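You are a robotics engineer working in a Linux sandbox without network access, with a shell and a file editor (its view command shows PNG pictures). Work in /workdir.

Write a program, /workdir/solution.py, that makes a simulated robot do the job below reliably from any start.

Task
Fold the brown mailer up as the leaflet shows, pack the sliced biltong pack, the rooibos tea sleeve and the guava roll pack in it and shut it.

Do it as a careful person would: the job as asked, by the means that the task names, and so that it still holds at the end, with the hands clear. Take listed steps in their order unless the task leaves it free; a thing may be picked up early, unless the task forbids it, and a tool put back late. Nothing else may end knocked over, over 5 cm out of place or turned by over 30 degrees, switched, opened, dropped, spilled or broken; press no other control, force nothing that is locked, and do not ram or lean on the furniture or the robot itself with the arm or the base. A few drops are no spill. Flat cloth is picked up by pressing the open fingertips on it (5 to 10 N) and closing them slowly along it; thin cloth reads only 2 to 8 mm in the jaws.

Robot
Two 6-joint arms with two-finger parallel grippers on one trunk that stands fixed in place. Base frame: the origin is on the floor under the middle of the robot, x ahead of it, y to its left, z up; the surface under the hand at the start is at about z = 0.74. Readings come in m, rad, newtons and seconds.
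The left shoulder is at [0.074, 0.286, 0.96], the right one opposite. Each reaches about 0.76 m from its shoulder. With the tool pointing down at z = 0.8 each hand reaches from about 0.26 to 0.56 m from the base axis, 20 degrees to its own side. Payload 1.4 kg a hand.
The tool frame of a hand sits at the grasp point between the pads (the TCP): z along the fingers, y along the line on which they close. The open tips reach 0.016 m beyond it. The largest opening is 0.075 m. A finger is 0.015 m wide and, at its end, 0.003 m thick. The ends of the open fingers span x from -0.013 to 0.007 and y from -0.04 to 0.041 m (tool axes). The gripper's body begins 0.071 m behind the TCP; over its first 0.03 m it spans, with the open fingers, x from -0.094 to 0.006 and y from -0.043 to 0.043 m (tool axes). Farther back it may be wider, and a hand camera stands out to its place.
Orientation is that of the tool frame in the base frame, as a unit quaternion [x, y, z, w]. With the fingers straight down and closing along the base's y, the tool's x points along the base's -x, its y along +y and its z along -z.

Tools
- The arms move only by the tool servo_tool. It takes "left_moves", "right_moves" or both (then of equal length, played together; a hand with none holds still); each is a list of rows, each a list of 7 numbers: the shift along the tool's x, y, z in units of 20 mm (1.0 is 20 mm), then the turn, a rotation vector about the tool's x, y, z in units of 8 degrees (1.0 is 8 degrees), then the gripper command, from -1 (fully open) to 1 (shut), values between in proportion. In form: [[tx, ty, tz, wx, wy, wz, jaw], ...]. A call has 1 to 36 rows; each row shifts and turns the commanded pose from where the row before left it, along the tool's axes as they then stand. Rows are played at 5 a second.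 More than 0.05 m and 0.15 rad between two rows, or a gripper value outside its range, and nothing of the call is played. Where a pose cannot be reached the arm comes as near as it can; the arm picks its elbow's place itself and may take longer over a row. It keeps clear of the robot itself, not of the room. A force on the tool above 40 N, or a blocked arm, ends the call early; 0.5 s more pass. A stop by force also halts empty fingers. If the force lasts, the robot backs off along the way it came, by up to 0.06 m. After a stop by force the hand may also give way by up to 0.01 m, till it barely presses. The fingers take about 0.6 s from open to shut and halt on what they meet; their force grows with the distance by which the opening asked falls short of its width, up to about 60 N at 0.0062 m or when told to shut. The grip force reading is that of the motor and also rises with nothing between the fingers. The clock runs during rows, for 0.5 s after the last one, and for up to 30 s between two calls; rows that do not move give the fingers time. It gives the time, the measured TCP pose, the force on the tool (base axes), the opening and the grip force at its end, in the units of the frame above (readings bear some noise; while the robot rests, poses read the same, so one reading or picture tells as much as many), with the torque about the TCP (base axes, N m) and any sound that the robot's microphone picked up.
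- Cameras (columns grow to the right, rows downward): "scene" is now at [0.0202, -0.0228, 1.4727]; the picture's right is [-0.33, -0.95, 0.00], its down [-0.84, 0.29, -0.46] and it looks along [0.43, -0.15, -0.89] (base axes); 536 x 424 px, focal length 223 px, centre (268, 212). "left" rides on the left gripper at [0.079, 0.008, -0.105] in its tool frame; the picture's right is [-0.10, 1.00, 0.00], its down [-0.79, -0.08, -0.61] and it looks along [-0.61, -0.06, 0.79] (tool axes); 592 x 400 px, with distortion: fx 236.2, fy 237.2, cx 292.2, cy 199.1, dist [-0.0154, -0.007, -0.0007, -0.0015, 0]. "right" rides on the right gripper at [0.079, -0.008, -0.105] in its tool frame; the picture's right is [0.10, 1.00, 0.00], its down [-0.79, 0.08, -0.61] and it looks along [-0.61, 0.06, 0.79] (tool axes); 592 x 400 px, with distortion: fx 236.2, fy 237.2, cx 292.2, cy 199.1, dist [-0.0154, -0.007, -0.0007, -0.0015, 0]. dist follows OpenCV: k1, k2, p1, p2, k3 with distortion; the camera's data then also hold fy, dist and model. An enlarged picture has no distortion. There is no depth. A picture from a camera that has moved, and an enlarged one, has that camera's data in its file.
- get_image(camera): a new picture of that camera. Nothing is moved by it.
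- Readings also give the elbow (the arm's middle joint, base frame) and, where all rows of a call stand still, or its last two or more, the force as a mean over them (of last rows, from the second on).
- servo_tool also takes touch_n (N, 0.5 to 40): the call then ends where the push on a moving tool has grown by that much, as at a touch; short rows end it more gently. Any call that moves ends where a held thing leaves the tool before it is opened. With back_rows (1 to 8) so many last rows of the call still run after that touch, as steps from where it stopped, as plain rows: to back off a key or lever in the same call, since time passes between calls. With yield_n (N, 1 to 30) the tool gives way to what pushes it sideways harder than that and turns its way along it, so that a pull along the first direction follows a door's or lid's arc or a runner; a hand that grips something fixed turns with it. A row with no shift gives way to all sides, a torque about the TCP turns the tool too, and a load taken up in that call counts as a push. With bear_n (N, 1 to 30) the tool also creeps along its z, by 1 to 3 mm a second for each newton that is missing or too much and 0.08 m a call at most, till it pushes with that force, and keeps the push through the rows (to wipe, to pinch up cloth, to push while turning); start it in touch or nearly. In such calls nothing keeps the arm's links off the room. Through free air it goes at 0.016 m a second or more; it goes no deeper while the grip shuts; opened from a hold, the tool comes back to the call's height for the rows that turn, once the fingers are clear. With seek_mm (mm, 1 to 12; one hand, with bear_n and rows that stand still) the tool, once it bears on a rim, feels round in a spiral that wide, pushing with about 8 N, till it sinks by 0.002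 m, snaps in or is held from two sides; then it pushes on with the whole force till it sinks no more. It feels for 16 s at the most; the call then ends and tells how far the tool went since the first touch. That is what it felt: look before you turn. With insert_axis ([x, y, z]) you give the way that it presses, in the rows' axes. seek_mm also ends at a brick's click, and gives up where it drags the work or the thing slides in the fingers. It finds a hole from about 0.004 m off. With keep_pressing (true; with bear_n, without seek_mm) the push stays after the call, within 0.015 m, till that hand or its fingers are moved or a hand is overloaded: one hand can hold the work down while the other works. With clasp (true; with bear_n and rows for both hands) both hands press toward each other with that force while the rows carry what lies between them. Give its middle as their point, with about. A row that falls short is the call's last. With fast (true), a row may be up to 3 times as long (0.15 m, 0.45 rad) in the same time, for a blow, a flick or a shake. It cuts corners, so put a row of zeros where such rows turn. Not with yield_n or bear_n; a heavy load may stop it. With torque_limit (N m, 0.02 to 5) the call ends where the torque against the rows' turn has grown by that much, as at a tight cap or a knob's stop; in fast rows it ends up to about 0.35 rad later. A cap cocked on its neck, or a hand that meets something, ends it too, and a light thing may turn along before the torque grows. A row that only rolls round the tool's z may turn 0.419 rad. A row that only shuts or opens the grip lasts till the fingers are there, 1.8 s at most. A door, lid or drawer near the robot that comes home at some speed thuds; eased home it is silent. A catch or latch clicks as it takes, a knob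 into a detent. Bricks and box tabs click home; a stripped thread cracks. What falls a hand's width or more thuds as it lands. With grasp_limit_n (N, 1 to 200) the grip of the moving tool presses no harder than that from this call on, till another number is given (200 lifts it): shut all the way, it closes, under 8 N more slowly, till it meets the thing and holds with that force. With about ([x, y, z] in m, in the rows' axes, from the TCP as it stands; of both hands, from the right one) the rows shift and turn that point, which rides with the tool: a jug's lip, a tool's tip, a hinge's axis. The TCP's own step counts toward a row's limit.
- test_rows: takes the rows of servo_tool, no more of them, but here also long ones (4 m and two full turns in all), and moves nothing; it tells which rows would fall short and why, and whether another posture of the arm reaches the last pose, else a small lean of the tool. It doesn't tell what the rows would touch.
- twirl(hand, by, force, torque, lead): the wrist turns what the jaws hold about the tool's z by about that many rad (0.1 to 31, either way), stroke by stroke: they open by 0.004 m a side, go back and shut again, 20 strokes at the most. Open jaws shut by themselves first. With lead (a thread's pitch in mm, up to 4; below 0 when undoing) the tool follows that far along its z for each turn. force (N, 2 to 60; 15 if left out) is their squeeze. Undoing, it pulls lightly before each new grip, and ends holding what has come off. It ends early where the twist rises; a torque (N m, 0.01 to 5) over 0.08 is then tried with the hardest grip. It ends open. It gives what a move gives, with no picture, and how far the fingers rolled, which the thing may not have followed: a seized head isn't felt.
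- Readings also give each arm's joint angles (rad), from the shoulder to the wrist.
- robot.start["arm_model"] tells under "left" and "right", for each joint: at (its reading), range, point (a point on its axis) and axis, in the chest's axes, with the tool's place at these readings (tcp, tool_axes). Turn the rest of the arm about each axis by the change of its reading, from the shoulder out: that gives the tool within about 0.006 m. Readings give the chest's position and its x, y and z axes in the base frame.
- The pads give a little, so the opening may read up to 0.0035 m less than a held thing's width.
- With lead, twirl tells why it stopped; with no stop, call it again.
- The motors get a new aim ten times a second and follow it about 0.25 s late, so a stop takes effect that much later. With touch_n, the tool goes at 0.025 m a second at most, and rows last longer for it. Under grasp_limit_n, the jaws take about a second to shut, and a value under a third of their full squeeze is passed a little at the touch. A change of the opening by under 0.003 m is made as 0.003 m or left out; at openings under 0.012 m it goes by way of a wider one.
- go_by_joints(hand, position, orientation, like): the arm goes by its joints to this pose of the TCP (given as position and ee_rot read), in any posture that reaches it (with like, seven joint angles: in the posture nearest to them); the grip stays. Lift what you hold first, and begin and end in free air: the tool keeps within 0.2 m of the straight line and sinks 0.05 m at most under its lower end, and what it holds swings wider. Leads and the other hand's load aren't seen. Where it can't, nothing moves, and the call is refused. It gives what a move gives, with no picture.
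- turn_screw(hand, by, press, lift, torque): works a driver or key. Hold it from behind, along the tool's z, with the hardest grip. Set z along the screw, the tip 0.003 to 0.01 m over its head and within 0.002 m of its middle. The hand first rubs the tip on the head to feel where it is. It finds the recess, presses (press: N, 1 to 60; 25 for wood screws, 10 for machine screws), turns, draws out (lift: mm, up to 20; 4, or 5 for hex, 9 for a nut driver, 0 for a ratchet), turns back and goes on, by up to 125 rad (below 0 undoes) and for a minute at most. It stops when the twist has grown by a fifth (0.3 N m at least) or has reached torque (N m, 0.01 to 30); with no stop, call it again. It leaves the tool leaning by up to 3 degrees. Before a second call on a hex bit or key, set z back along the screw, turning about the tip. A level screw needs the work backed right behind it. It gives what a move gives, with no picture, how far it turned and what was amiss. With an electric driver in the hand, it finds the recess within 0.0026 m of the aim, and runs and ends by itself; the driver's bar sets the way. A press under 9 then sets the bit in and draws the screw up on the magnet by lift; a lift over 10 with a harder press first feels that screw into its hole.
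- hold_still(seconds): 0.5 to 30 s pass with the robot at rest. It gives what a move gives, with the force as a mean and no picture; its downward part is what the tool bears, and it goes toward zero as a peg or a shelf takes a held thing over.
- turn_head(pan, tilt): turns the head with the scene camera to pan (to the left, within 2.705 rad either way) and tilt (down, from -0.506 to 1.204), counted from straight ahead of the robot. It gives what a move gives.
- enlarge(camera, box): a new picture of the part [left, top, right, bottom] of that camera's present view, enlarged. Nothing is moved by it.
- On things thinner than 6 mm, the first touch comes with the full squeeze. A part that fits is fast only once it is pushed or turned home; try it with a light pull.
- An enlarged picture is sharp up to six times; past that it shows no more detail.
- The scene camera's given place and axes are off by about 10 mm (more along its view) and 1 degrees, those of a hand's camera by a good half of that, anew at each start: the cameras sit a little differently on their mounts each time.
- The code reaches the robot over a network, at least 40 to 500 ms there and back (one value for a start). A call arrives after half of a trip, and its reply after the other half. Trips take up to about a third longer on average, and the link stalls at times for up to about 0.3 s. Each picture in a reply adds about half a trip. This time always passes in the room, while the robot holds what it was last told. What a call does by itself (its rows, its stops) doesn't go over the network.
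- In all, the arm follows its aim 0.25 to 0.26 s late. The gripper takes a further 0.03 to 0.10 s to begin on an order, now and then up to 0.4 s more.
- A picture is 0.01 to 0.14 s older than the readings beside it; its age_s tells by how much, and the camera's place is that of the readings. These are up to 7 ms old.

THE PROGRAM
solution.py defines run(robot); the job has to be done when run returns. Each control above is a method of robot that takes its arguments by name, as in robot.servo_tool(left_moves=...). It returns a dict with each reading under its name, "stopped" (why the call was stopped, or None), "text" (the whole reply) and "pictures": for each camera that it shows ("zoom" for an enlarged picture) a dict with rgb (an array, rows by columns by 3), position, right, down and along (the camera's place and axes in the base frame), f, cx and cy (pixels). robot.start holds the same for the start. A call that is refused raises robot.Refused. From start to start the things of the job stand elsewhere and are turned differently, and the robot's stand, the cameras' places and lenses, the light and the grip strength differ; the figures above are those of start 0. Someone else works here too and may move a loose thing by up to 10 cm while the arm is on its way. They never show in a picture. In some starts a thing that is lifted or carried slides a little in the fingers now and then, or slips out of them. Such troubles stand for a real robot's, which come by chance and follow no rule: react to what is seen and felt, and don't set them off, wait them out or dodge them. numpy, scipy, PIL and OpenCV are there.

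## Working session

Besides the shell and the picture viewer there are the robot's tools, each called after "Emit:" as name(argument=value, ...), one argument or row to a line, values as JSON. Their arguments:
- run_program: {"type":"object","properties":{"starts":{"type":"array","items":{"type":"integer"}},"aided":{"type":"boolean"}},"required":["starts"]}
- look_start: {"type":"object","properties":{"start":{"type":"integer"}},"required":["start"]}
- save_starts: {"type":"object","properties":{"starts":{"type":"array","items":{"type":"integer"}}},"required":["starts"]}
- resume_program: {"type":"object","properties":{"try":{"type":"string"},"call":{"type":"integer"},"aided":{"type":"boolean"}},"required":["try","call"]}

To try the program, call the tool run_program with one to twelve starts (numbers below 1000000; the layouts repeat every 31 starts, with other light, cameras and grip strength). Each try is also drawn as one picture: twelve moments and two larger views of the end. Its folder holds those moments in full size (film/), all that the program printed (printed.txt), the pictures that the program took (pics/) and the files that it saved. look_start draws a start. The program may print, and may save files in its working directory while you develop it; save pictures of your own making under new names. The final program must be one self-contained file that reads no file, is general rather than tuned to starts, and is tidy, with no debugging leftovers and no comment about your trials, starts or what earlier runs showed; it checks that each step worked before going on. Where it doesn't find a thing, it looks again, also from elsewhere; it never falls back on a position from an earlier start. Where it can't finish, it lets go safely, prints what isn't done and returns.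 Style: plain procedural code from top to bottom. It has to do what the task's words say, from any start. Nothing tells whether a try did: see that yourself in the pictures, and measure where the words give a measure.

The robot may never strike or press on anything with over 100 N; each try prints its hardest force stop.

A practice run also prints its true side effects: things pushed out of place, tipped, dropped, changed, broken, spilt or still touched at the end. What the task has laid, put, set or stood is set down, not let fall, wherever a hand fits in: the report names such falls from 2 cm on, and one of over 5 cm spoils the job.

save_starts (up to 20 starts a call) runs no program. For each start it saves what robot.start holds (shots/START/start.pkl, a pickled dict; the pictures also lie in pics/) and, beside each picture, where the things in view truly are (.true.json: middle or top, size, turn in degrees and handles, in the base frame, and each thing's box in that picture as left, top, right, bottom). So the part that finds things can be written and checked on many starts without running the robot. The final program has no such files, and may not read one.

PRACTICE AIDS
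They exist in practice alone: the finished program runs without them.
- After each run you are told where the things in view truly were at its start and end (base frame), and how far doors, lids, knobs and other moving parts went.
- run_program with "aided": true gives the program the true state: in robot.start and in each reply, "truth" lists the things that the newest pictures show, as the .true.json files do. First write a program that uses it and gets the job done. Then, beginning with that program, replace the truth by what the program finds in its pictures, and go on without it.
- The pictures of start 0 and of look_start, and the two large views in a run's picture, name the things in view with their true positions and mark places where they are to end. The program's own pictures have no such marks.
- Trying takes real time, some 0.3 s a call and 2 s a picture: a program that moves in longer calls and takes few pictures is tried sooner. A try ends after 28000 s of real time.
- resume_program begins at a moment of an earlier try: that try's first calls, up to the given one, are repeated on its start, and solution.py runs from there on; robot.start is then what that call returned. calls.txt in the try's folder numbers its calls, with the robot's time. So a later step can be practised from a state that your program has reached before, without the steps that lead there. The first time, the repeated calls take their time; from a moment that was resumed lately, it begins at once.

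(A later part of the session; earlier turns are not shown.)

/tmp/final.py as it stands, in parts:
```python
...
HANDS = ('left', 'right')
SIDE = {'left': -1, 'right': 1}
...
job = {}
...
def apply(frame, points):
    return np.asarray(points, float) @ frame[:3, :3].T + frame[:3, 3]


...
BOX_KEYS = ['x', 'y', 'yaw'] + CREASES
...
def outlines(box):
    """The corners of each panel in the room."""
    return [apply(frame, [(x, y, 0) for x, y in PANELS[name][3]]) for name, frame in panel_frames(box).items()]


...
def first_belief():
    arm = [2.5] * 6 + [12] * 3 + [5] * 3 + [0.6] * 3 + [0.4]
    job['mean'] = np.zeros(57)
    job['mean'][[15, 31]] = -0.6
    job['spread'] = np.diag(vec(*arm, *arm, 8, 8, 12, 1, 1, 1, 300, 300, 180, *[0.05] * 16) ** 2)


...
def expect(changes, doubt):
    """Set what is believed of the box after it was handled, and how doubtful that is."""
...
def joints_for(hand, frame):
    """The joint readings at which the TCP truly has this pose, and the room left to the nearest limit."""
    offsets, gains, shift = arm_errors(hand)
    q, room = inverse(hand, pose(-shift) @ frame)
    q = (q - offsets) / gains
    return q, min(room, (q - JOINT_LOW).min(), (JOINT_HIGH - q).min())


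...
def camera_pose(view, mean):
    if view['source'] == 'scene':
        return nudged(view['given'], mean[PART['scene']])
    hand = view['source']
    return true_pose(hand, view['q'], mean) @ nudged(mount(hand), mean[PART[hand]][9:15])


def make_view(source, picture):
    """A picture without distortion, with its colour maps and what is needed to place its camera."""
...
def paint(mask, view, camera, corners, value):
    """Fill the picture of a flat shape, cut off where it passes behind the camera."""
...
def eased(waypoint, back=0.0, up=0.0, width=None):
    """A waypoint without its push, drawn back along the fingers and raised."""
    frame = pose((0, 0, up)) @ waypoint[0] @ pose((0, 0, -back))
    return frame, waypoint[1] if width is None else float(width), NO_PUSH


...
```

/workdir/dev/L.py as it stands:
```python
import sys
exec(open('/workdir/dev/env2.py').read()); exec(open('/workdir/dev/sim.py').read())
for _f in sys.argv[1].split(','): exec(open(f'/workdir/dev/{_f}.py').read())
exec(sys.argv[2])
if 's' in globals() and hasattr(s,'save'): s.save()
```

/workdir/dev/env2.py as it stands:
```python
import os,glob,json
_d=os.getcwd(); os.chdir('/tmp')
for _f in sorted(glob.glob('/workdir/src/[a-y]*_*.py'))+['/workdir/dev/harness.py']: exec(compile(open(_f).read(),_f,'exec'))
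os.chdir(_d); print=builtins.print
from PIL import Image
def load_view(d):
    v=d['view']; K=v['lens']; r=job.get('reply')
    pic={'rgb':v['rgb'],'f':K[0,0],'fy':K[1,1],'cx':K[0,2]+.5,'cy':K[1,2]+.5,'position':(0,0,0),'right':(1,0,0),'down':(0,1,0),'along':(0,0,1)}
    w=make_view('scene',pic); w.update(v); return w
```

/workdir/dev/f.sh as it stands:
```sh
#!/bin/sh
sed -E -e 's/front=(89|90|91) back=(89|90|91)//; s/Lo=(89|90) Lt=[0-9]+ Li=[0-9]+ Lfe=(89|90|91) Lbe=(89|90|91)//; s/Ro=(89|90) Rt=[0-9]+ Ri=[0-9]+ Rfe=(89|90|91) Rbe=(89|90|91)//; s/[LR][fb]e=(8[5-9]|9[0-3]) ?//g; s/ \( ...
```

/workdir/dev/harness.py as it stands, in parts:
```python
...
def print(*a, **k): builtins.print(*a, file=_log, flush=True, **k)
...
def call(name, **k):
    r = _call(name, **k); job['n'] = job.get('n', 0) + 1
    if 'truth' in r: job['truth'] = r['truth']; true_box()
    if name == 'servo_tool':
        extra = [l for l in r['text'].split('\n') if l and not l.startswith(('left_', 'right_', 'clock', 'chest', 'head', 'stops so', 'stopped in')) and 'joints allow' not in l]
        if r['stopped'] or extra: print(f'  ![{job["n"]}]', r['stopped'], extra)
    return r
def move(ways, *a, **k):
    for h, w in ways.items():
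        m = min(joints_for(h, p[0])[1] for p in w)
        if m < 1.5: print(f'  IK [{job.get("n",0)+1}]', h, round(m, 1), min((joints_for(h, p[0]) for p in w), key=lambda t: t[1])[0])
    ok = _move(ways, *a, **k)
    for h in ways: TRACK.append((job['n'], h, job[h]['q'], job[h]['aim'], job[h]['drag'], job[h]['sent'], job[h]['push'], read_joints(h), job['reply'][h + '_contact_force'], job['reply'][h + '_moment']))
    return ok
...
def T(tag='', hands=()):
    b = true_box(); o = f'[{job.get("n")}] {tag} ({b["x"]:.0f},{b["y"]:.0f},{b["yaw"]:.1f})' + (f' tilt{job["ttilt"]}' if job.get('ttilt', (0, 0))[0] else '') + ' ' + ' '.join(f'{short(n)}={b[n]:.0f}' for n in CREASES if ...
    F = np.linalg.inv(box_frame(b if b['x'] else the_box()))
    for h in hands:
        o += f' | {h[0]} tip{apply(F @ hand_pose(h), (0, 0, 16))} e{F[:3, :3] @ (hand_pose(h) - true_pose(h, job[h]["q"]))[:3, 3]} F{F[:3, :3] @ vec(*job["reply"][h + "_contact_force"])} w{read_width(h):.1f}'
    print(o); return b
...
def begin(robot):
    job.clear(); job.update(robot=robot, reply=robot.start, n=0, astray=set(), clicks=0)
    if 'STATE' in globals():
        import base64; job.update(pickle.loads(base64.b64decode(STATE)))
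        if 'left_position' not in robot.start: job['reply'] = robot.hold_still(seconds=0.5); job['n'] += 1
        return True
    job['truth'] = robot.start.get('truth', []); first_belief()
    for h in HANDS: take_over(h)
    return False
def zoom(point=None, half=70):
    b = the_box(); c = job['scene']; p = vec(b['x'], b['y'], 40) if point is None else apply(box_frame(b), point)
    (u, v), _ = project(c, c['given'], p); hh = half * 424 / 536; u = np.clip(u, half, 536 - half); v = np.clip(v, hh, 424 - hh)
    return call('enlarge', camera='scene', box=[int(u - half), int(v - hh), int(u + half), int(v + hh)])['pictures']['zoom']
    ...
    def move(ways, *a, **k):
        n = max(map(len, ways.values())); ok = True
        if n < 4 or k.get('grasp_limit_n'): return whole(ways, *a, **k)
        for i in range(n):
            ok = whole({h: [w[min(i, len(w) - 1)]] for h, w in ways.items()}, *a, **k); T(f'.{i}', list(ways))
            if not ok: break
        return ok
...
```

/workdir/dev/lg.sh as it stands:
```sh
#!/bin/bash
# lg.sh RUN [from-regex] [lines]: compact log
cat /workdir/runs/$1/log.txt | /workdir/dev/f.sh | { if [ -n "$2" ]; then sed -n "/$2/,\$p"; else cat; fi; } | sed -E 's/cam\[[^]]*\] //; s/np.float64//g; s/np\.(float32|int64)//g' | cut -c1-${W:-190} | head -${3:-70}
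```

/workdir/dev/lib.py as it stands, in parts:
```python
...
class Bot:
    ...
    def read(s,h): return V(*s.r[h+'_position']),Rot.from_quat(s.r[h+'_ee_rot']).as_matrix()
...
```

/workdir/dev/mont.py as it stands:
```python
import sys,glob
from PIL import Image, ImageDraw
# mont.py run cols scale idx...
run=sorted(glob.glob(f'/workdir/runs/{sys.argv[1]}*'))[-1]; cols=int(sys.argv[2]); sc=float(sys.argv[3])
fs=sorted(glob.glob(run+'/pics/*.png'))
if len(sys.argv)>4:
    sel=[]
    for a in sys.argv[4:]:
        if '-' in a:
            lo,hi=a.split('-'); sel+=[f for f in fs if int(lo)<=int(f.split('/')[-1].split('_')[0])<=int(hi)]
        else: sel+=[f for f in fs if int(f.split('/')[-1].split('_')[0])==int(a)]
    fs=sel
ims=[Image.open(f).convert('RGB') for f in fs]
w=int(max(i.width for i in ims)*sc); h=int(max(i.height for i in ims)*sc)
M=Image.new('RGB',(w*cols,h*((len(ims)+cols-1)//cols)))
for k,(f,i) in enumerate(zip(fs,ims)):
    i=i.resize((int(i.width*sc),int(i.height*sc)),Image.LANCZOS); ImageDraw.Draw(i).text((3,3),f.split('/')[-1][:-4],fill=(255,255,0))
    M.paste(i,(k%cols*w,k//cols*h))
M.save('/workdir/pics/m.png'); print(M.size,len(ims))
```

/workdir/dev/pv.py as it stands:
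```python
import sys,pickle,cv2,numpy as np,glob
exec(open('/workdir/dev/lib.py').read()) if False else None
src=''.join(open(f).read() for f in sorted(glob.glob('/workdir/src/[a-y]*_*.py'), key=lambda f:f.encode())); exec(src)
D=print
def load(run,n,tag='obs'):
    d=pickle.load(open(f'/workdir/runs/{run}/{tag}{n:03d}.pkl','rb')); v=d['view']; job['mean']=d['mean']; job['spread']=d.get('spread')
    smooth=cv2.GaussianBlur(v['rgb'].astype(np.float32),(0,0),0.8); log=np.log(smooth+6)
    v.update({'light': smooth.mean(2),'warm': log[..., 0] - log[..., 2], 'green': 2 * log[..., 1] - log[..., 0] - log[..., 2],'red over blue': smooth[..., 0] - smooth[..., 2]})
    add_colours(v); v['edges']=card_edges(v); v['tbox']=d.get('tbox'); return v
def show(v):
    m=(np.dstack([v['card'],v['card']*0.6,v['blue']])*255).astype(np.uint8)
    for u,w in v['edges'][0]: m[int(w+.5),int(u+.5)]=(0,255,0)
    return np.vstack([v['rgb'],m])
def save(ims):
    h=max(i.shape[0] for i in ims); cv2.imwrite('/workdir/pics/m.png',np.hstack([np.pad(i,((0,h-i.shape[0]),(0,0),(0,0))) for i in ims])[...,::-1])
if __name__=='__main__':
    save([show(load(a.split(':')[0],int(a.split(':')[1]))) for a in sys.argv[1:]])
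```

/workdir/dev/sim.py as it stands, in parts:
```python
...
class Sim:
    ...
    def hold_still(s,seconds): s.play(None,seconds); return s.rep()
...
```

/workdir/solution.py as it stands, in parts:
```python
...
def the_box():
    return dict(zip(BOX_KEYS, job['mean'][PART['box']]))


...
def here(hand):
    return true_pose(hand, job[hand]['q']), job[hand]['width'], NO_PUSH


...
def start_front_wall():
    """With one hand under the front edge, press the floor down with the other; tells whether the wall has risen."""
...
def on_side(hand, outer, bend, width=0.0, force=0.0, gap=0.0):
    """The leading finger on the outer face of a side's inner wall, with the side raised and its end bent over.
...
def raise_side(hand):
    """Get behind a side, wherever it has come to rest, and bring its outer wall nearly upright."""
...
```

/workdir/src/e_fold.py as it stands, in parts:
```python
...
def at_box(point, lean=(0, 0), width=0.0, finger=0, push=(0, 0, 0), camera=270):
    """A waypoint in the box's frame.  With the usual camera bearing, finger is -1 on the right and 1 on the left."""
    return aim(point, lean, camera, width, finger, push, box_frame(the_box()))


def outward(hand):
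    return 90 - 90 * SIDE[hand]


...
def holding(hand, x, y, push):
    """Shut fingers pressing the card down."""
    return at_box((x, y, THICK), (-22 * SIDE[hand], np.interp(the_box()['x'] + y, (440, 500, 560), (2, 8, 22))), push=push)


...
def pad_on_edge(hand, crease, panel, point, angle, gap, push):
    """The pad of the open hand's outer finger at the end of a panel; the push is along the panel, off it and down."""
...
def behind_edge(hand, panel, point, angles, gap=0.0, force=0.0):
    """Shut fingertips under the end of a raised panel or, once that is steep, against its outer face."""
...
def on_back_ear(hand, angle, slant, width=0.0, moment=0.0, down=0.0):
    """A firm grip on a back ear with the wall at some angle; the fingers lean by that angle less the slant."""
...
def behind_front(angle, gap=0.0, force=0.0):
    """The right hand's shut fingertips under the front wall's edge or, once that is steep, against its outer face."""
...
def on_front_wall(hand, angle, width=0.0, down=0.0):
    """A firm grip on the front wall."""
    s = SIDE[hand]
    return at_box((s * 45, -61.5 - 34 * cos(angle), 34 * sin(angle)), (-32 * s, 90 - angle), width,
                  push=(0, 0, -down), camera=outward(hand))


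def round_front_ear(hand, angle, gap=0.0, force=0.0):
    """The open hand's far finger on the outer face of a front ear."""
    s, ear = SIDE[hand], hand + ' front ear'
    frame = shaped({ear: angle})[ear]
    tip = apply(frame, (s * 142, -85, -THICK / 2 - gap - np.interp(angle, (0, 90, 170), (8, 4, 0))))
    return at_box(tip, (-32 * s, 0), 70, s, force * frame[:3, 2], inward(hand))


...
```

View /workdir/pics/m.png

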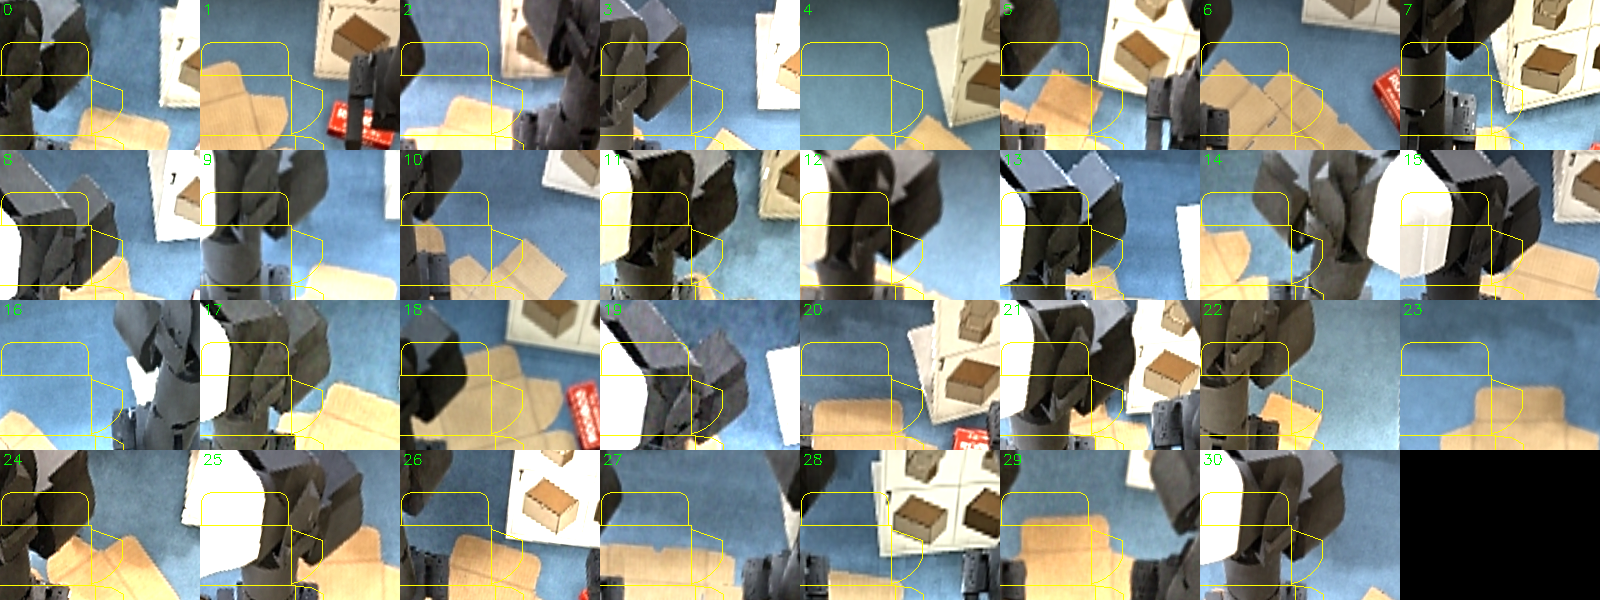

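```bash
cd /workdir; cat > /tmp/ik.py <<'E'
exec(open('/workdir/dev/pv.py').read().split("if __name__")[0])
first_belief(); job['mean'][:]=0
def under(y): return at_box((25, y, 11), (-22, np.interp(y, (-140, -116), (22, 32))), camera=outward('right'))
def room(h,ws): return min(joints_for(h,w[0])[1] for w in ws)
def minx(ws): return min(min(apply(w[0],p)[0] for p in ((0,0,0),(0,0,-100),(-90,0,-90),(0,0,-166),(80,0,-105))) for w in ws)
for x in (400,420,440,455):
  for y in (30,60,90,120):
    expect({'x':x,'y':y,'yaw':-90,'back':20},1)
    r=[under(-140),under(-116)]+[behind_front(a) for a in (20,35,60,85,110,150)]
    o=dict(under=room('right',r),minx=minx(r),ear=room('left',[on_back_ear('left',20,-8),on_back_ear('left',46,-8)]),hold=room('left',[holding('left',-25,-15,(0,0,0)),holding('left',-25,42,(0,0,0))]))
    expect({'front':91},1)
    for h in HANDS:
        o['fw'+h[0]]=room(h,[on_front_wall(h,91),eased(on_front_wall(h,91),60)]); o['fe'+h[0]]=room(h,[round_front_ear(h,a) for a in (-50,0,60,120,165)]+[eased(round_front_ear(h,-50),up=70)])
    expect({'x':400,'y':y-15,'front':0,'back':0},1)
    for h in HANDS:
        o['be'+h[0]]=room(h,[pad_on_edge(h,h+' back ear',h+' back ear',(157,90),a,0,(0,0,0)) for a in (0,60)]+[behind_edge(h,h+' back ear',(157,90),{h+' back ear':a}) for a in (17,60,178)])
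        o['sd'+h[0]]=room(h,[pad_on_edge(h,h+' top',h+' inner',(253.6,0),a,0,(0,0,0)) for a in (0,60)]+[holding(h,45*SIDE[h],90,(0,0,0))])
    print(x,y,{k:int(v) for k,v in o.items()})
E
python /tmp/ik.py; W=200 dev/lg.sh 080_start1 "checkpoint.*s_ears" 14
```

```text
400 30 {'under': 38, 'minx': 185, 'ear': 42, 'hold': 45, 'fwl': 50, 'fel': 8, 'fwr': 57, 'fer': -4, 'bel': 38, 'sdl': 33, 'ber': 32, 'sdr': 28}
400 60 {'under': 45, 'minx': 185, 'ear': 38, 'hold': 49, 'fwl': 47, 'fel': 15, 'fwr': 62, 'fer': -9, 'bel': 44, 'sdl': 37, 'ber': 25, 'sdr': 22}
400 90 {'under': 43, 'minx': 185, 'ear': 35, 'hold': 53, 'fwl': 44, 'fel': 23, 'fwr': 63, 'fer': -14, 'bel': 49, 'sdl': 39, 'ber': 17, 'sdr': 15}
400 120 {'under': 32, 'minx': 185, 'ear': 33, 'hold': 55, 'fwl': 37, 'fel': 30, 'fwr': 63, 'fer': -18, 'bel': 52, 'sdl': 38, 'ber': 8, 'sdr': 8}
420 30 {'under': 39, 'minx': 205, 'ear': 47, 'hold': 40, 'fwl': 55, 'fel': 9, 'fwr': 60, 'fer': -2, 'bel': 38, 'sdl': 33, 'ber': 32, 'sdr': 28}
420 60 {'under': 45, 'minx': 205, 'ear': 43, 'hold': 44, 'fwl': 49, 'fel': 16, 'fwr': 61, 'fer': -7, 'bel': 44, 'sdl': 37, 'ber': 25, 'sdr': 22}
420 90 {'under': 36, 'minx': 205, 'ear': 40, 'hold': 48, 'fwl': 43, 'fel': 23, 'fwr': 61, 'fer': -12, 'bel': 49, 'sdl': 39, 'ber': 17, 'sdr': 15}
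420 120 {'under': 25, 'minx': 205, 'ear': 38, 'hold': 50, 'fwl': 37, 'fel': 31, 'fwr': 60, 'fer': -16, 'bel': 52, 'sdl': 38, 'ber': 8, 'sdr': 8}
440 30 {'under': 42, 'minx': 225, 'ear': 50, 'hold': 34, 'fwl': 53, 'fel': 11, 'fwr': 57, 'fer': 0, 'bel': 38, 'sdl': 33, 'ber': 32, 'sdr': 28}
440 60 {'under': 38, 'minx': 225, 'ear': 48, 'hold': 39, 'fwl': 48, 'fel': 17, 'fwr': 58, 'fer': -5, 'bel': 44, 'sdl': 37, 'ber': 25, 'sdr': 22}
440 90 {'under': 28, 'minx': 225, 'ear': 45, 'hold': 42, 'fwl': 42, 'fel': 24, 'fwr': 58, 'fer': -10, 'bel': 49, 'sdl': 39, 'ber': 17, 'sdr': 15}
440 120 {'under': 18, 'minx': 225, 'ear': 43, 'hold': 45, 'fwl': 36, 'fel': 31, 'fwr': 52, 'fer': -14, 'bel': 52, 'sdl': 38, 'ber': 8, 'sdr': 8}
455 30 {'under': 41, 'minx': 240, 'ear': 44, 'hold': 30, 'fwl': 52, 'fel': 11, 'fwr': 55, 'fer': 0, 'bel': 38, 'sdl': 33, 'ber': 32, 'sdr': 28}
455 60 {'under': 32, 'minx': 240, 'ear': 49, 'hold': 35, 'fwl': 47, 'fel': 17, 'fwr': 56, 'fer': -4, 'bel': 44, 'sdl': 37, 'ber': 25, 'sdr': 22}
455 90 {'under': 23, 'minx': 240, 'ear': 49, 'hold': 38, 'fwl': 42, 'fel': 24, 'fwr': 56, 'fer': -8, 'bel': 49, 'sdl': 39, 'ber': 17, 'sdr': 15}
455 120 {'under': 13, 'minx': 240, 'ear': 46, 'hold': 41, 'fwl': 36, 'fel': 30, 'fwr': 47, 'fer': -12, 'bel': 52, 'sdl': 38, 'ber': 8, 'sdr': 8}
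== checkpoint 93 s_ears t=152
[99] pinched (404,9,-90.3) Lt=11 Li=3 Rt=13 | l tip[-109.5 96. 18.4] e[ 0.6 -0.2 -0. ] F[ 0.5 -0.1 2.4] w2.1
[100] turned (404,10,-90.3) back=45 Lt=11 Li=3 Rt=13 | l tip[-106.9 71.8 40.8] e[ 1.8 0.2 -0.9] F[ 0.4 4. -3.6] w2.1 | r tip[-7.3 16.4 4.1] e[ 1.2 -4.3 1.4] F[ 1.7 -1.6 20.6] w0.0
[101] back (401,8,-90.7) back=20 Lt=11 Li=3 Rt=13 | l tip[-109.2 88. 30.3] e[ 2.2 -2.2 -0.8] F[-1.3 -2.5 0.5] w2.1 | r tip[ 7.7 0.3 54.4] e[-1.9 1. 0.7] F[-0.9 2. -0.7] w0.0
[102] carried (453,23,-91.6) back=19 Lt=11 Li=3 Rt=13 | l tip[-109.5 88.2 30.2] e[ 0.1 -3.6 -0.8] F[-1.6 -5.5 1. ] w2.1
[103] rest (455,24,-91.6) tilt(15, 17) back=15 Lt=11 Li=3 Rt=13 
[105] under (459,24,-91.2) tilt(15, 16) back=15 Lt=11 Li=3 Rt=13 | r tip[ 24.7 -122.1 9.2] e[ 3.1 -2.4 -1.7] F[-0.2 0.7 1.2] w0.0
[106] held (461,22,-90.0) front=22 back=3 Lt=11 Li=3 Rt=13 | l tip[-32.8 -20. 2.4] e[ 0.2 0.9 -0.4] F[-0.9 1.7 14.8] w0.0 | r tip[ 24.9 -122.4 8.9] e[ 7.5 -0.3 -1.9] F[ 1.8 -3. -2.5] w0.0
[107] stage 1 (461,22,-90.0) front=37 back=3 Lt=11 Li=3 Rt=13 | l tip[-32.7 -20. 2.3] e[ 0.3 0.9 -0.5] F[ 0.1 2.5 16.2] w0.0 | r tip[ 18.9 -126.7 27.6] e[1.9 0.6 0.8] F[-0.6 0.4 -0.3] w0.0
 look [-9] card 728 bare 0.014
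 obs[108] s ok 945/1480 box[1.9 0.9 0.3] front=35 back=0 Lt=12 Li=3 Rt=13 Ri=3
 ERR [-4.1 8.9 0.3] 
[110] stage 2 (460,23,-90.3) front=147 back=3 lid=-3 Lt=11 Li=3 Lfe=-26 Rt=13 Rfe=-26 | l tip[-35.5 29.2 2.3] e[-2. -8.8 -0.4] F[-0.7 -0.6 17.1] w0.0 | r tip[ 18.9 -20.6 32.2] e[ 1.5 -4.4 1.2] F[-0.1 
[113] front (460,23,-90.3) front=96 back=3 lid=-3 Lt=11 Li=3 Lfe=-44 Rt=13 Rfe=-44 
```

```bash
cd /workdir; cat > dev/b.sh <<'E'
#!/bin/bash
# b.sh [-s RUN:CALL]... files... : build solution.py from src + harness + files; states are picked by their clock
cd /workdir; cat $(LC_ALL=C ls src/[a-y]*_*.py) dev/harness.py > solution.py; echo "STATES={}" >> solution.py
while [ "$1" = "-s" ]; do R=${2%:*}; N=${2#*:}; shift 2
  t=$(grep -a "== checkpoint $N " runs/$R/log.txt | sed 's/.*t=//' | tail -1)
  echo "STATES[$t]='$(base64 -w0 runs/$R/state$(printf %03d $N).pkl)'" >> solution.py
done
cat "$@" >> solution.py
python -m py_compile solution.py
E
python - <<'E'
s=open('/workdir/dev/harness.py').read()
s=s.replace("""    if 'STATE' in globals():
        import base64; job.update(pickle.loads(base64.b64decode(STATE)))
        if 'left_position' not in robot.start: job['reply'] = robot.hold_still(seconds=0.5); job['n'] += 1
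""","""    if globals().get('STATES'):
        extra = 'left_position' not in robot.start
        if extra: job['reply'] = robot.hold_still(seconds=0.5)
        import base64; job.update(pickle.loads(base64.b64decode(STATES[min(STATES, key=lambda t: abs(t + extra - job['reply']['clock']))]))); job['n'] += extra
""")
s=s.replace("and 'joints allow' not in l]","and ('joints allow' not in l or 'reach' in l)]")
s+='''
def one_by_one(ways, *a, **k):
    n = max(map(len, ways.values()))
    for i in range(n):
        ok = move({h: [w[min(i, len(w) - 1)]] for h, w in ways.items()}, *a, **k); T(f'.{i}', list(ways))
        if not ok: return False
    return True
'''
open('/workdir/dev/harness.py','w').write(s)
E
grep -a "checkpoint" runs/081_start4/log.txt runs/081_start6/log.txt | tail -12; sed -n 1,40p dev/L.py | cut -c1-200 | grep -n "STATE"
python - <<'E'
import pickle
E
cat > /tmp/u.py <<'E'
def run(robot):
    begin(robot)
    if job['stage'] == 4:
        start_front_wall()
        start = the_box()['front'] + 6
        held = holding('left', -25, 42, (0, -2, -14))
        move({'left': [eased(here('left'), up=10), eased(held, up=10), held]}, 100)
        one_by_one({'right': [behind_front(angle, 0, min(4.3, (angle - start) / 10)) for angle in np.linspace(start, 150, 9)] + [behind_front(152, 0, 8)]}, 60)
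        print(job['reply']['text']); zoom((0,-40,30), 45)
    else:
        hand = 'right'; job['clicks'] = 0
        start = raise_side(hand)
        way = [on_side(hand, 90, bend, width, 3.2) for bend, width in ((52, 74), (70, 72), (90, 66), (110, 58), (130, 48), (145, 41), (158, 38)) if bend > start]
        for i, w in enumerate(way):
            move({hand: [w]}, 70); zoom((90,0,60), 45); T(f'.{i}', [hand])
E
dev/b.sh -s 081_start4:101 -s 081_start6:190 /tmp/u.py
```

```text
runs/081_start4/log.txt:== checkpoint 24 get_ready t=30
runs/081_start4/log.txt:== checkpoint 36 clear_work_place t=51
runs/081_start4/log.txt:== checkpoint 63 place_blank t=126
runs/081_start4/log.txt:== checkpoint 101 start_creases t=213
runs/081_start6/log.txt:== checkpoint 24 get_ready t=31
runs/081_start6/log.txt:== checkpoint 52 clear_work_place t=86
runs/081_start6/log.txt:== checkpoint 79 place_blank t=162
runs/081_start6/log.txt:== checkpoint 117 start_creases t=251
runs/081_start6/log.txt:== checkpoint 139 raise_front_wall t=362
runs/081_start6/log.txt:== checkpoint 170 fold_front_ears t=430
runs/081_start6/log.txt:== checkpoint 190 raise_back_wall t=464
```

Emit:
resume_program(
  try="081_start4",
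  call=101,
  aided=true,
)

```text
start 4: the program ran to its end; ended at 267 s after 27 calls; force stops 0; side effects: home parcel is still touched; home parcel front is still touched; picture: runs/082_start4/film.png
truly, at the start (base frame, m): brown mailer middle [0.382, -0.036, 0.741], turned 142.0 degrees; sliced biltong pack middle [0.544, 0.344, 0.748], turned 31.0 degrees; brown mailer inside top [0.38, -0.039, 0.743], turned 142.0 degrees; rooibos tea sleeve middle [0.449, -0.388, 0.749], turned 174.0 degrees; guava roll pack middle [0.405, -0.491, 0.748], turned 40.0 degrees; brown mailer left lid wing middle [0.357, -0.263, 0.741], turned to 0.0 degrees (shut 90.0, open 0.0); brown mailer lid middle [0.263, -0.189, 0.741], turned to -0.0 degrees (shut 90.0, open 0.0); brown mailer tuck flap middle [0.206, -0.262, 0.741], turned to -0.0 degrees (shut 90.0, open 0.0); brown mailer left back ear middle [0.423, -0.191, 0.741], turned to 0.0 degrees (shut 90.0, open 0.0); brown mailer back wall middle [0.322, -0.113, 0.741], turned to -0.0 degrees (shut 90.0, open 0.0); brown mailer right lid wing middle [0.168, -0.116, 0.741], turned to 0.0 degrees (shut 90.0, open 0.0); brown mailer right front ear middle [0.341, 0.119, 0.741], turned to -0.0 degrees (shut 90.0, open 0.0); brown mailer left outer wall middle [0.493, -0.122, 0.741], turned to 0.0 degrees (shut 90.0, open 0.0); brown mailer right back ear middle [0.222, -0.034, 0.741], turned to 0.0 degrees (shut 90.0, open 0.0); brown mailer left wall top middle [0.524, -0.147, 0.741], turned to 0.0 degrees (shut 90.0, open 0.0); brown mailer right inner wall middle [0.209, 0.099, 0.741], turned to 0.0 degrees (shut 90.0, open 0.0)
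truly, at the end (base frame, m): brown mailer middle [0.467, 0.025, 0.741], turned -89.0 degrees; sliced biltong pack middle [0.544, 0.42, 0.748], turned 32.0 degrees; brown mailer inside top [0.471, 0.026, 0.743], turned -89.0 degrees; guava roll pack middle [0.405, -0.491, 0.748], turned 40.0 degrees; brown mailer front wall middle [0.432, 0.025, 0.765], turned to 138.7 degrees (shut 90.0, open 0.0); brown mailer back wall middle [0.564, 0.028, 0.751], turned to 14.5 degrees (shut 90.0, open 0.0); brown mailer left back ear middle [0.553, 0.127, 0.777], turned to 90.1 degrees (shut 90.0, open 0.0); brown mailer right front ear middle [0.432, -0.103, 0.767], turned to -7.4 degrees (shut 90.0, open 0.0); brown mailer left outer wall middle [0.463, 0.165, 0.742], turned to 0.0 degrees (shut 90.0, open 0.0); brown mailer left front ear middle [0.426, 0.152, 0.767], turned to -7.4 degrees (shut 90.0, open 0.0); brown mailer right outer wall middle [0.47, -0.115, 0.741], turned to 0.0 degrees (shut 90.0, open 0.0); brown mailer right back ear middle [0.558, -0.072, 0.777], turned to 91.4 degrees (shut 90.0, open 0.0); brown mailer left wall top middle [0.462, 0.205, 0.742], turned to 12.0 degrees (shut 90.0, open 0.0); brown mailer right wall top middle [0.471, -0.154, 0.742], turned to 15.6 degrees (shut 90.0, open 0.0); brown mailer lid middle [0.657, 0.03, 0.774], turned to -0.5 degrees (shut 90.0, open 0.0); brown mailer left lid wing middle [0.654, 0.149, 0.774], turned to 0.3 degrees (shut 90.0, open 0.0)
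truly, parts that move: brown mailer left lid wing turns from 90 (shut) to 0 (open) degrees: 0 at the start, 0 to 0.4 on the way, 0.3 at the end; brown mailer lid turns from 90 (shut) to 0 (open) degrees: -0 at the start, -0.5 to 0.1 on the way, -0.5 at the end; brown mailer tuck flap turns from 90 (shut) to 0 (open) degrees: -0 at the start, -0 to 0.5 on the way, 0.2 at the end; brown mailer left back ear turns from 90 (shut) to 0 (open) degrees: 0 at the start, 0 to 172 on the way, 90.1 at the end; brown mailer back wall turns from 90 (shut) to 0 (open) degrees: -0 at the start, -0 to 46.1 on the way, 14.5 at the end; brown mailer right lid wing turns from 90 (shut) to 0 (open) degrees: 0 at the start, 0 to 1 on the way, 0.9 at the end; brown mailer right front ear turns from 90 (shut) to 0 (open) degrees: -0 at the start, -7.4 to 0.3 on the way, -7.4 at the end; brown mailer left outer wall turns from 90 (shut) to 0 (open) degrees: 0 at the start, 0 to 0.5 on the way, 0 at the end
```

Emit:
resume_program(
  try="081_start6",
  call=190,
  aided=true,
)

```text
start 6: the program ran to its end; ended at 498 s after 23 calls; force stops 0; side effects: home parcel left back ear is still touched; home parcel right inner is still touched; home parcel lid is still touched; home parcel left dust is still touched; picture: runs/083_start6/film.png
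truly, at the start (base frame, m): brown mailer middle [0.514, -0.06, 0.741], turned 46.0 degrees; sliced biltong pack middle [0.399, 0.354, 0.748], turned 126.0 degrees; brown mailer inside top [0.512, -0.057, 0.743], turned 46.0 degrees; rooibos tea sleeve middle [0.636, -0.269, 0.749], turned -148.0 degrees; guava roll pack middle [0.453, -0.332, 0.748], turned 68.0 degrees; brown mailer tuck flap middle [0.309, 0.14, 0.741], turned to -0.0 degrees (shut 90.0, open 0.0); brown mailer lid middle [0.375, 0.075, 0.741], turned to -0.0 degrees (shut 90.0, open 0.0); brown mailer left lid wing middle [0.292, -0.01, 0.741], turned to 0.0 degrees (shut 90.0, open 0.0); brown mailer right lid wing middle [0.459, 0.161, 0.741], turned to 0.0 degrees (shut 90.0, open 0.0); brown mailer back wall middle [0.444, 0.008, 0.741], turned to -0.0 degrees (shut 90.0, open 0.0); brown mailer left back ear middle [0.356, -0.084, 0.741], turned to 0.0 degrees (shut 90.0, open 0.0); brown mailer right back ear middle [0.534, 0.099, 0.741], turned to 0.0 degrees (shut 90.0, open 0.0); brown mailer left outer wall middle [0.417, -0.161, 0.741], turned to 0.0 degrees (shut 90.0, open 0.0); brown mailer right outer wall middle [0.612, 0.04, 0.741], turned to 0.0 degrees (shut 90.0, open 0.0); brown mailer left wall top middle [0.389, -0.189, 0.741], turned to 0.0 degrees (shut 90.0, open 0.0); brown mailer right wall top middle [0.64, 0.069, 0.741], turned to 0.0 degrees (shut 90.0, open 0.0)
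truly, at the end (base frame, m): brown mailer middle [0.4, 0.001, 0.741], turned -91.0 degrees; sliced biltong pack middle [0.41, 0.441, 0.748], turned 127.0 degrees; brown mailer inside top [0.404, 0.001, 0.743], turned -91.0 degrees; rooibos tea sleeve middle [0.527, -0.502, 0.749], turned -152.0 degrees; guava roll pack middle [0.459, -0.39, 0.748], turned 68.0 degrees; brown mailer left back ear middle [0.434, 0.101, 0.776], turned to 88.2 degrees (shut 90.0, open 0.0); brown mailer right outer wall middle [0.399, -0.103, 0.778], turned to 89.3 degrees (shut 90.0, open 0.0); brown mailer right inner wall middle [0.399, -0.091, 0.781], turned to 97.2 degrees (shut 90.0, open 0.0); brown mailer right front ear middle [0.366, -0.099, 0.776], turned to 89.9 degrees (shut 90.0, open 0.0); brown mailer right wall top middle [0.399, -0.1, 0.816], turned to 73.3 degrees (shut 90.0, open 0.0); brown mailer right back ear middle [0.432, -0.1, 0.776], turned to 89.5 degrees (shut 90.0, open 0.0); brown mailer left front ear middle [0.368, 0.098, 0.776], turned to 95.7 degrees (shut 90.0, open 0.0); brown mailer left outer wall middle [0.401, 0.141, 0.742], turned to 0.1 degrees (shut 90.0, open 0.0); brown mailer left wall top middle [0.402, 0.181, 0.742], turned to 12.9 degrees (shut 90.0, open 0.0); brown mailer left lid wing middle [0.473, 0.119, 0.873], turned to -1.8 degrees (shut 90.0, open 0.0); brown mailer back wall middle [0.461, 0.0, 0.778], turned to 90.7 degrees (shut 90.0, open 0.0)
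truly, parts that move: brown mailer tuck flap turns from 90 (shut) to 0 (open) degrees: -0 at the start, -0 to 0.1 on the way, 0.1 at the end; brown mailer lid turns from 90 (shut) to 0 (open) degrees: -0 at the start, -10.9 to 0.1 on the way, -10.8 at the end; brown mailer left lid wing turns from 90 (shut) to 0 (open) degrees: 0 at the start, -1.8 to 0.4 on the way, -1.8 at the end; brown mailer right lid wing turns from 90 (shut) to 0 (open) degrees: 0 at the start, 0 to 0.4 on the way, 0.3 at the end; brown mailer back wall turns from 90 (shut) to 0 (open) degrees: -0 at the start, -0 to 90.7 on the way, 90.7 at the end; brown mailer left back ear turns from 90 (shut) to 0 (open) degrees: 0 at the start, 0 to 172 on the way, 88.2 at the end; brown mailer right back ear turns from 90 (shut) to 0 (open) degrees: 0 at the start, 0 to 172 on the way, 89.5 at the end; brown mailer left outer wall turns from 90 (shut) to 0 (open) degrees: 0 at the start, 0 to 0.5 on the way, 0.1 at the end
```

```bash
cd /workdir; W=200 dev/lg.sh 082_start4 "stage 1" 16; echo; W=220 dev/lg.sh 083_start6 "" 16; python dev/mont.py 083 4 0.7 $(ls runs/083_start6/pics | grep zoom.png | tail -7 | cut -d_ -f1)
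```

```text
[115] stage 1 (466,24,-88.3) front=36 back=15 Lt=12 Li=2 Rt=16 | l tip[-31.9 -22.7 1.9] e[-0.1 2.2 -0.9] F[-1.3 1.7 15.7] w0.0 | r tip[ 16.1 -133.3 28. ] e[ 1. -0.5 1.3] F[-0.2 0.2 1.8] w0.0
 look [-15] card 741 bare 0.010
 obs[116] s ok 1032/1487 box[ 2.9 -0.2 1.9] front=35 back=14 Lt=12 Li=3 Rt=15 Ri=3
 ERR [-8.1 5.8 0.2] 
[118] .0 (467,25,-88.6) front=36 back=14 Lt=12 Li=2 Rt=16 | r tip[ 21.8 -123.7 33.7] e[ 0.8 -2.1 -1. ] F[ 0.4 -1.3 -1.7] w0.0
[119] .1 (467,25,-88.6) front=51 back=14 Lt=12 Li=2 Rt=16 | r tip[ 22.7 -110.9 47.3] e[ 1.7 -2.1 1.4] F[-0.3 -2.3 -0.8] w0.0
[120] .2 (467,25,-88.6) front=71 back=14 Lt=12 Li=2 Rt=16 | r tip[ 22.5 -89.5 58.9] e[1.6 6.1 5.6] F[ 1.9 -5.1 0.4] w0.0
[121] .3 (467,25,-88.6) front=85 back=14 Lt=12 Li=2 Rt=16 | r tip[ 22.7 -73.5 62.3] e[1.9 8.8 5.1] F[ 2.9 -7.2 0.6] w0.0
[122] .4 (467,25,-88.6) front=92 back=14 Lt=12 Li=2 Rt=16 | r tip[ 22.1 -66.4 61.2] e[1.5 2.9 3.1] F[ 2.7 -6.3 1.4] w0.0
[123] .5 (467,25,-88.6) front=104 back=14 Lt=12 Li=2 Rt=16 | r tip[ 21.7 -54.7 57.6] e[1.3 1.3 1.4] F[ 1.2 -6.2 0.7] w0.0
[124] .6 (467,25,-88.6) front=119 back=14 Lt=12 Li=2 Rt=16 | r tip[ 21.5 -42.8 52. ] e[1.1 0.6 0.7] F[ 1.4 -6.4 1.2] w0.0
[125] .7 (467,25,-88.6) front=134 back=14 Lt=12 Li=2 Rt=16 | r tip[ 21.3 -32. 43.7] e[1.1 0.3 0.1] F[ 1.7 -5.7 2.9] w0.0
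[126] .8 (467,25,-88.6) front=136 back=14 Lt=12 Li=2 Lfe=-2 Rt=16 Rfe=-2 | r tip[ 19.8 -35.8 36.4] e[ -0.4 -11.7 3. ] F[ 0.5 -4.4 5.5] w0.0
[127] .9 (467,25,-88.6) front=138 back=14 Lt=12 Li=2 Lfe=-6 Rt=16 Rfe=-6 | r tip[ 20.4 -34.3 34. ] e[ 0.2 -11.3 2.3] F[ 0.6 -7. 8.7] w0.0
clock: 265.8
left_position: [0.4955, 0.0561, 0.7557]

[193] raised (397,2,-91.0) lid=-11 Lt=13 Lfe=96 Lw=-2 Ro=74 Rt=49 Ri=15 Rfe=102 | r tip[106.9 -3.4 91.9] e[ 1.2 0.6 -1. ] F[ 1.4 -1.6 1.1] w73.8
[195] .0 (397,2,-91.0) lid=-11 Lt=13 Lfe=96 Lw=-2 Ro=79 Rt=52 Ri=15 Rfe=102 | r tip[97.7 -5.8 85.5] e[-1.1 -1.5 -1.3] F[1.2 0.3 2.2] w73.8
[197] .1 (397,2,-91.0) lid=-11 Lt=13 Lfe=96 Lw=-2 Ro=78 Rt=70 Ri=15 Rfe=102 | r tip[91.5 -8.6 68.9] e[ 2.3 -4.1 -4.8] F[ 0.2 -0.3 2.5] w73.8
[199] .2 (397,2,-91.4) lid=-11 Lt=13 Lfe=96 Lw=-2 Ro=77 Rt=88 Ri=17 Rfe=102 | r tip[92.1 -8.4 55.4] e[ 6.8 -4.4 -6.4] F[ 2.8 -1.8 3.1] w66.1
[201] .3 (397,2,-91.3) lid=-11 Lt=13 Lfe=96 Lw=-2 Ro=82 Rt=60 Ri=57 Rfe=110 | r tip[88.4 -6.5 51.4] e[ 2.8 -2.4 -0.3] F[ 0.8 -2. 3.3] w57.7
 ![202] stopped in row 2 (right hand): the held thing left the tool
[206] .4 (398,3,-91.2) lid=-11 Lt=13 Lfe=96 Lw=-2 Ro=83 Rt=38 Ri=87 Rfe=102 | r tip[90.3 -7.6 52.2] e[ 0.4 -2.5 9.7] F[ 1.2 -3.3 11.6] w47.3
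 ![207] stopped in row 2 (right hand): the held thing left the tool
[211] .5 (400,1,-90.8) lid=-11 Lt=13 Lfe=96 Lw=-2 | r tip[103.6 -10.7 30. ] e[ 9.6 -2.9 -6.2] F[-1.8 2.2 -1.2] w42.0
[213] .6 (400,1,-90.6) lid=-11 Lt=13 Lfe=96 Lw=-2 | r tip[110.2 -11. 29.2] e[ 8.8 -2.8 -2.7] F[-0.5 -0.9 1.6] w38.1
(1500, 592) 7
```

View /workdir/pics/m.png

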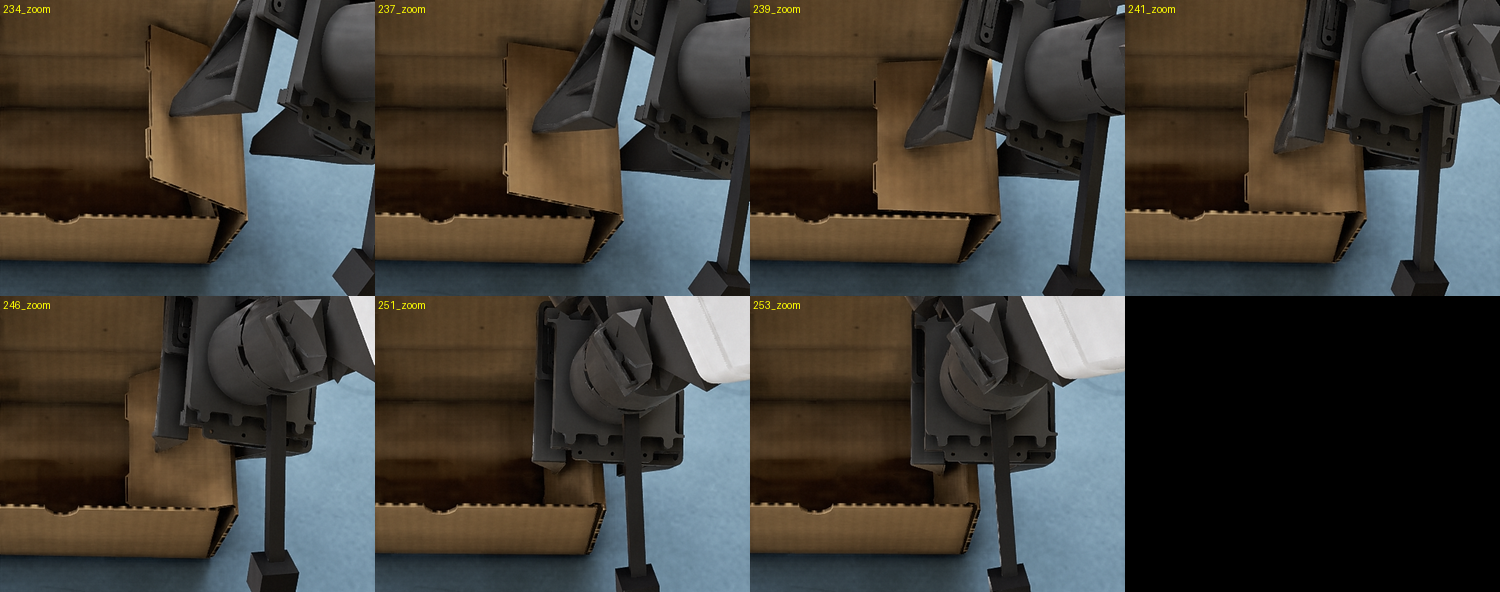

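```bash
cd /workdir; cat > /tmp/col.py <<'E'
exec(open('/workdir/dev/pv.py').read().split("if __name__")[0])
import os
first_belief()
def stats(v,box,tag):
    maps=np.array([v['warm'],v['green'],v['light']]); table=(v['warm']<-0.15)&(v['light']>35); us=np.median(maps[:,table],axis=1)
    cam=camera_pose(v,job['mean']); m=np.zeros(v['light'].shape,np.uint8)
    for c in outlines(box): paint(m,v,cam,c,1)
    m=cv2.erode(m,np.ones((9,9)))>0; m&=(v['warm']>us[0]+0.25)
    w=v['warm'][m]-us[0]; l=v['light'][m]/us[2]; g=v['green'][m]-us[1]
    return f"{tag} table w{us[0]:.2f} l{us[2]:.0f} | w {np.percentile(w,(10,30,50,90)).round(2)} l {np.percentile(l,(10,50,90)).round(2)} g {np.percentile(g,(10,50)).round(2)} card {v['card'][m].mean():.2f}",us[2],v['card'][m].mean()
rows=[]
for s in sorted(map(int,os.listdir('/workdir/shots'))):
    st=pickle.load(open(f'/workdir/shots/{s}/start.pkl','rb')); v=make_view('scene',st['pictures']['scene'])
    import json; t=json.load(open(glob.glob(f'/workdir/shots/{s}/pics/*scene.true.json')[0])); t=t if isinstance(t,list) else t.get('things',t)
    m=[x for x in t if x['name']=='brown mailer']
    if not m: continue
    m=m[0]; rows.append(stats(v,{**{k:0 for k in BOX_KEYS},'x':m['centre'][0]*1000,'y':m['centre'][1]*1000,'yaw':m['yaw']},str(s)))
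for r in sorted(rows,key=lambda r:r[1])[::-1][:9]+sorted(rows,key=lambda r:r[1])[:4]: print(r[0])
print()
for run in ('080_start1','080_start3','080_start22','081_start2','081_start8','081_start10'):
    n=int([l for l in open(f'/workdir/runs/{run}/log.txt') if ' free ' in l][0].split(']')[0][1:])
    fs=[int(f[-7:-4]) for f in sorted(glob.glob(f'/workdir/runs/{run}/obs*.pkl'))]; 
    for k in [k for k in fs if k>n][:1]+[k for k in fs if k>n][2:3]:
        v=load(run,k); print(stats(v,the_box(),run+' '+v['source'])[0])
E
python /tmp/col.py
```

```text
27 table w-0.37 l140 | w [0.45 0.69 0.71 0.76] l [0.31 1.2  1.26] g [-0.05  0.03] card 0.81
14 table w-0.38 l138 | w [0.48 0.71 0.72 0.87] l [0.38 1.16 1.25] g [-0.05  0.03] card 0.85
10 table w-0.40 l137 | w [0.35 0.64 0.67 0.7 ] l [0.35 1.23 1.3 ] g [-0.1   0.02] card 0.75
102 table w-0.38 l136 | w [0.45 0.74 0.76 0.8 ] l [0.36 1.15 1.3 ] g [-0.05  0.03] card 0.87
20 table w-0.31 l135 | w [0.66 0.68 0.69 0.78] l [0.98 1.15 1.2 ] g [0.04 0.06] card 0.98
0 table w-0.43 l133 | w [0.73 0.79 0.8  0.84] l [0.85 1.13 1.25] g [0.   0.04] card 0.92
101 table w-0.33 l129 | w [0.71 0.73 0.74 0.78] l [0.91 1.26 1.33] g [-0.01  0.02] card 0.99
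12 table w-0.33 l129 | w [0.44 0.76 0.8  0.84] l [0.21 1.2  1.29] g [-0.09  0.04] card 0.73
11 table w-0.32 l123 | w [0.36 0.72 0.76 0.79] l [0.3  1.17 1.26] g [-0.08  0.05] card 0.75
113 table w-0.48 l61 | w [0.76 0.8  0.81 0.86] l [1.33 2.   2.2 ] g [0.03 0.06] card 0.97
13 table w-0.28 l61 | w [0.48 0.54 0.57 0.61] l [1.57 2.08 2.31] g [0.07 0.1 ] card 0.83
107 table w-0.52 l66 | w [0.42 0.83 0.85 0.91] l [0.48 1.68 1.84] g [-0.04  0.05] card 0.87
104 table w-0.43 l71 | w [0.4  0.85 0.88 0.92] l [0.25 0.95 1.38] g [-0.1   0.03] card 0.78

080_start1 right table w-0.38 l96 | w [1.1  1.14 1.18 1.51] l [0.14 0.66 0.76] g [-0.07  0.08] card 0.70
080_start1 scene table w-0.35 l79 | w [0.89 1.19 1.22 1.39] l [0.05 0.7  0.78] g [-0.16  0.1 ] card 0.71
080_start3 right table w-0.39 l112 | w [1.01 1.03 1.04 1.53] l [0.15 0.93 1.02] g [0.02 0.1 ] card 0.73
080_start3 scene table w-0.43 l81 | w [0.93 1.05 1.06 1.15] l [0.09 1.07 1.21] g [-0.03  0.11] card 0.78
080_start22 right table w-0.29 l75 | w [0.92 0.94 0.95 1.41] l [0.19 1.17 1.29] g [-0.07  0.06] card 0.74
080_start22 scene table w-0.28 l70 | w [0.83 0.95 0.96 1.07] l [0.12 1.36 1.53] g [-0.12  0.06] card 0.80
081_start2 scene table w-0.31 l111 | w [1.1  1.16 1.19 1.39] l [0.09 0.38 0.45] g [-0.09  0.13] card 0.08
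081_start2 scene table w-0.31 l111 | w [1.1  1.16 1.19 1.39] l [0.09 0.39 0.45] g [-0.1   0.13] card 0.08
081_start8 right table w-0.36 l116 | w [0.83 0.85 0.86 1.39] l [0.17 0.98 1.1 ] g [-0.    0.03] card 0.73
081_start8 scene table w-0.43 l122 | w [0.76 0.85 0.87 0.95] l [0.13 1.06 1.17] g [-0.04  0.04] card 0.78
081_start10 right table w-0.41 l145 | w [0.89 0.91 0.93 1.41] l [0.17 0.81 0.9 ] g [0.03 0.06] card 0.71
081_start10 scene table w-0.42 l130 | w [0.86 0.93 0.94 1.03] l [0.11 0.88 0.98] g [-0.    0.06] card 0.76
```

```bash
cd /workdir; ls -t dev | head -24 | tr '\n' ' '; cat > /tmp/c2.py <<'E'
exec(open('/tmp/col.py').read().split("rows=[]")[0])
for k in (4,25,27,28):
    v=load('081_start9',k); print(stats(v,{**v['tbox']},v['source'])[0])
E
python /tmp/c2.py; cat dev/L.py | head -50
```

```text
harness.py b.sh pv.py strip.py full.py raw.sh k3.py lg.sh a5.py a4.py a3.py a2.py a1.py k8.py k7.py k6.py m1.py src_c10 k5.py k4.py sf.sh k2.py k1.py f.sh scene table w-0.25 l81 | w [0.48 0.49 0.5  0.53] l [2.08 2.26 2.43] g [0.07 0.08] card 0.50
scene table w-0.26 l85 | w [0.48 0.49 0.5  0.53] l [2.01 2.19 2.33] g [0.07 0.08] card 0.50
left table w-0.52 l138 | w [0.71 0.72 0.73 0.77] l [0.97 1.2  1.26] g [-0.01  0.  ] card 1.00
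right table w-0.41 l126 | w [0.71 0.73 0.74 0.76] l [0.91 1.19 1.3 ] g [-0.01  0.01] card 0.95
import sys
exec(open('/workdir/dev/env2.py').read()); exec(open('/workdir/dev/sim.py').read())
for _f in sys.argv[1].split(','): exec(open(f'/workdir/dev/{_f}.py').read())
exec(sys.argv[2])
if 's' in globals() and hasattr(s,'save'): s.save()
```

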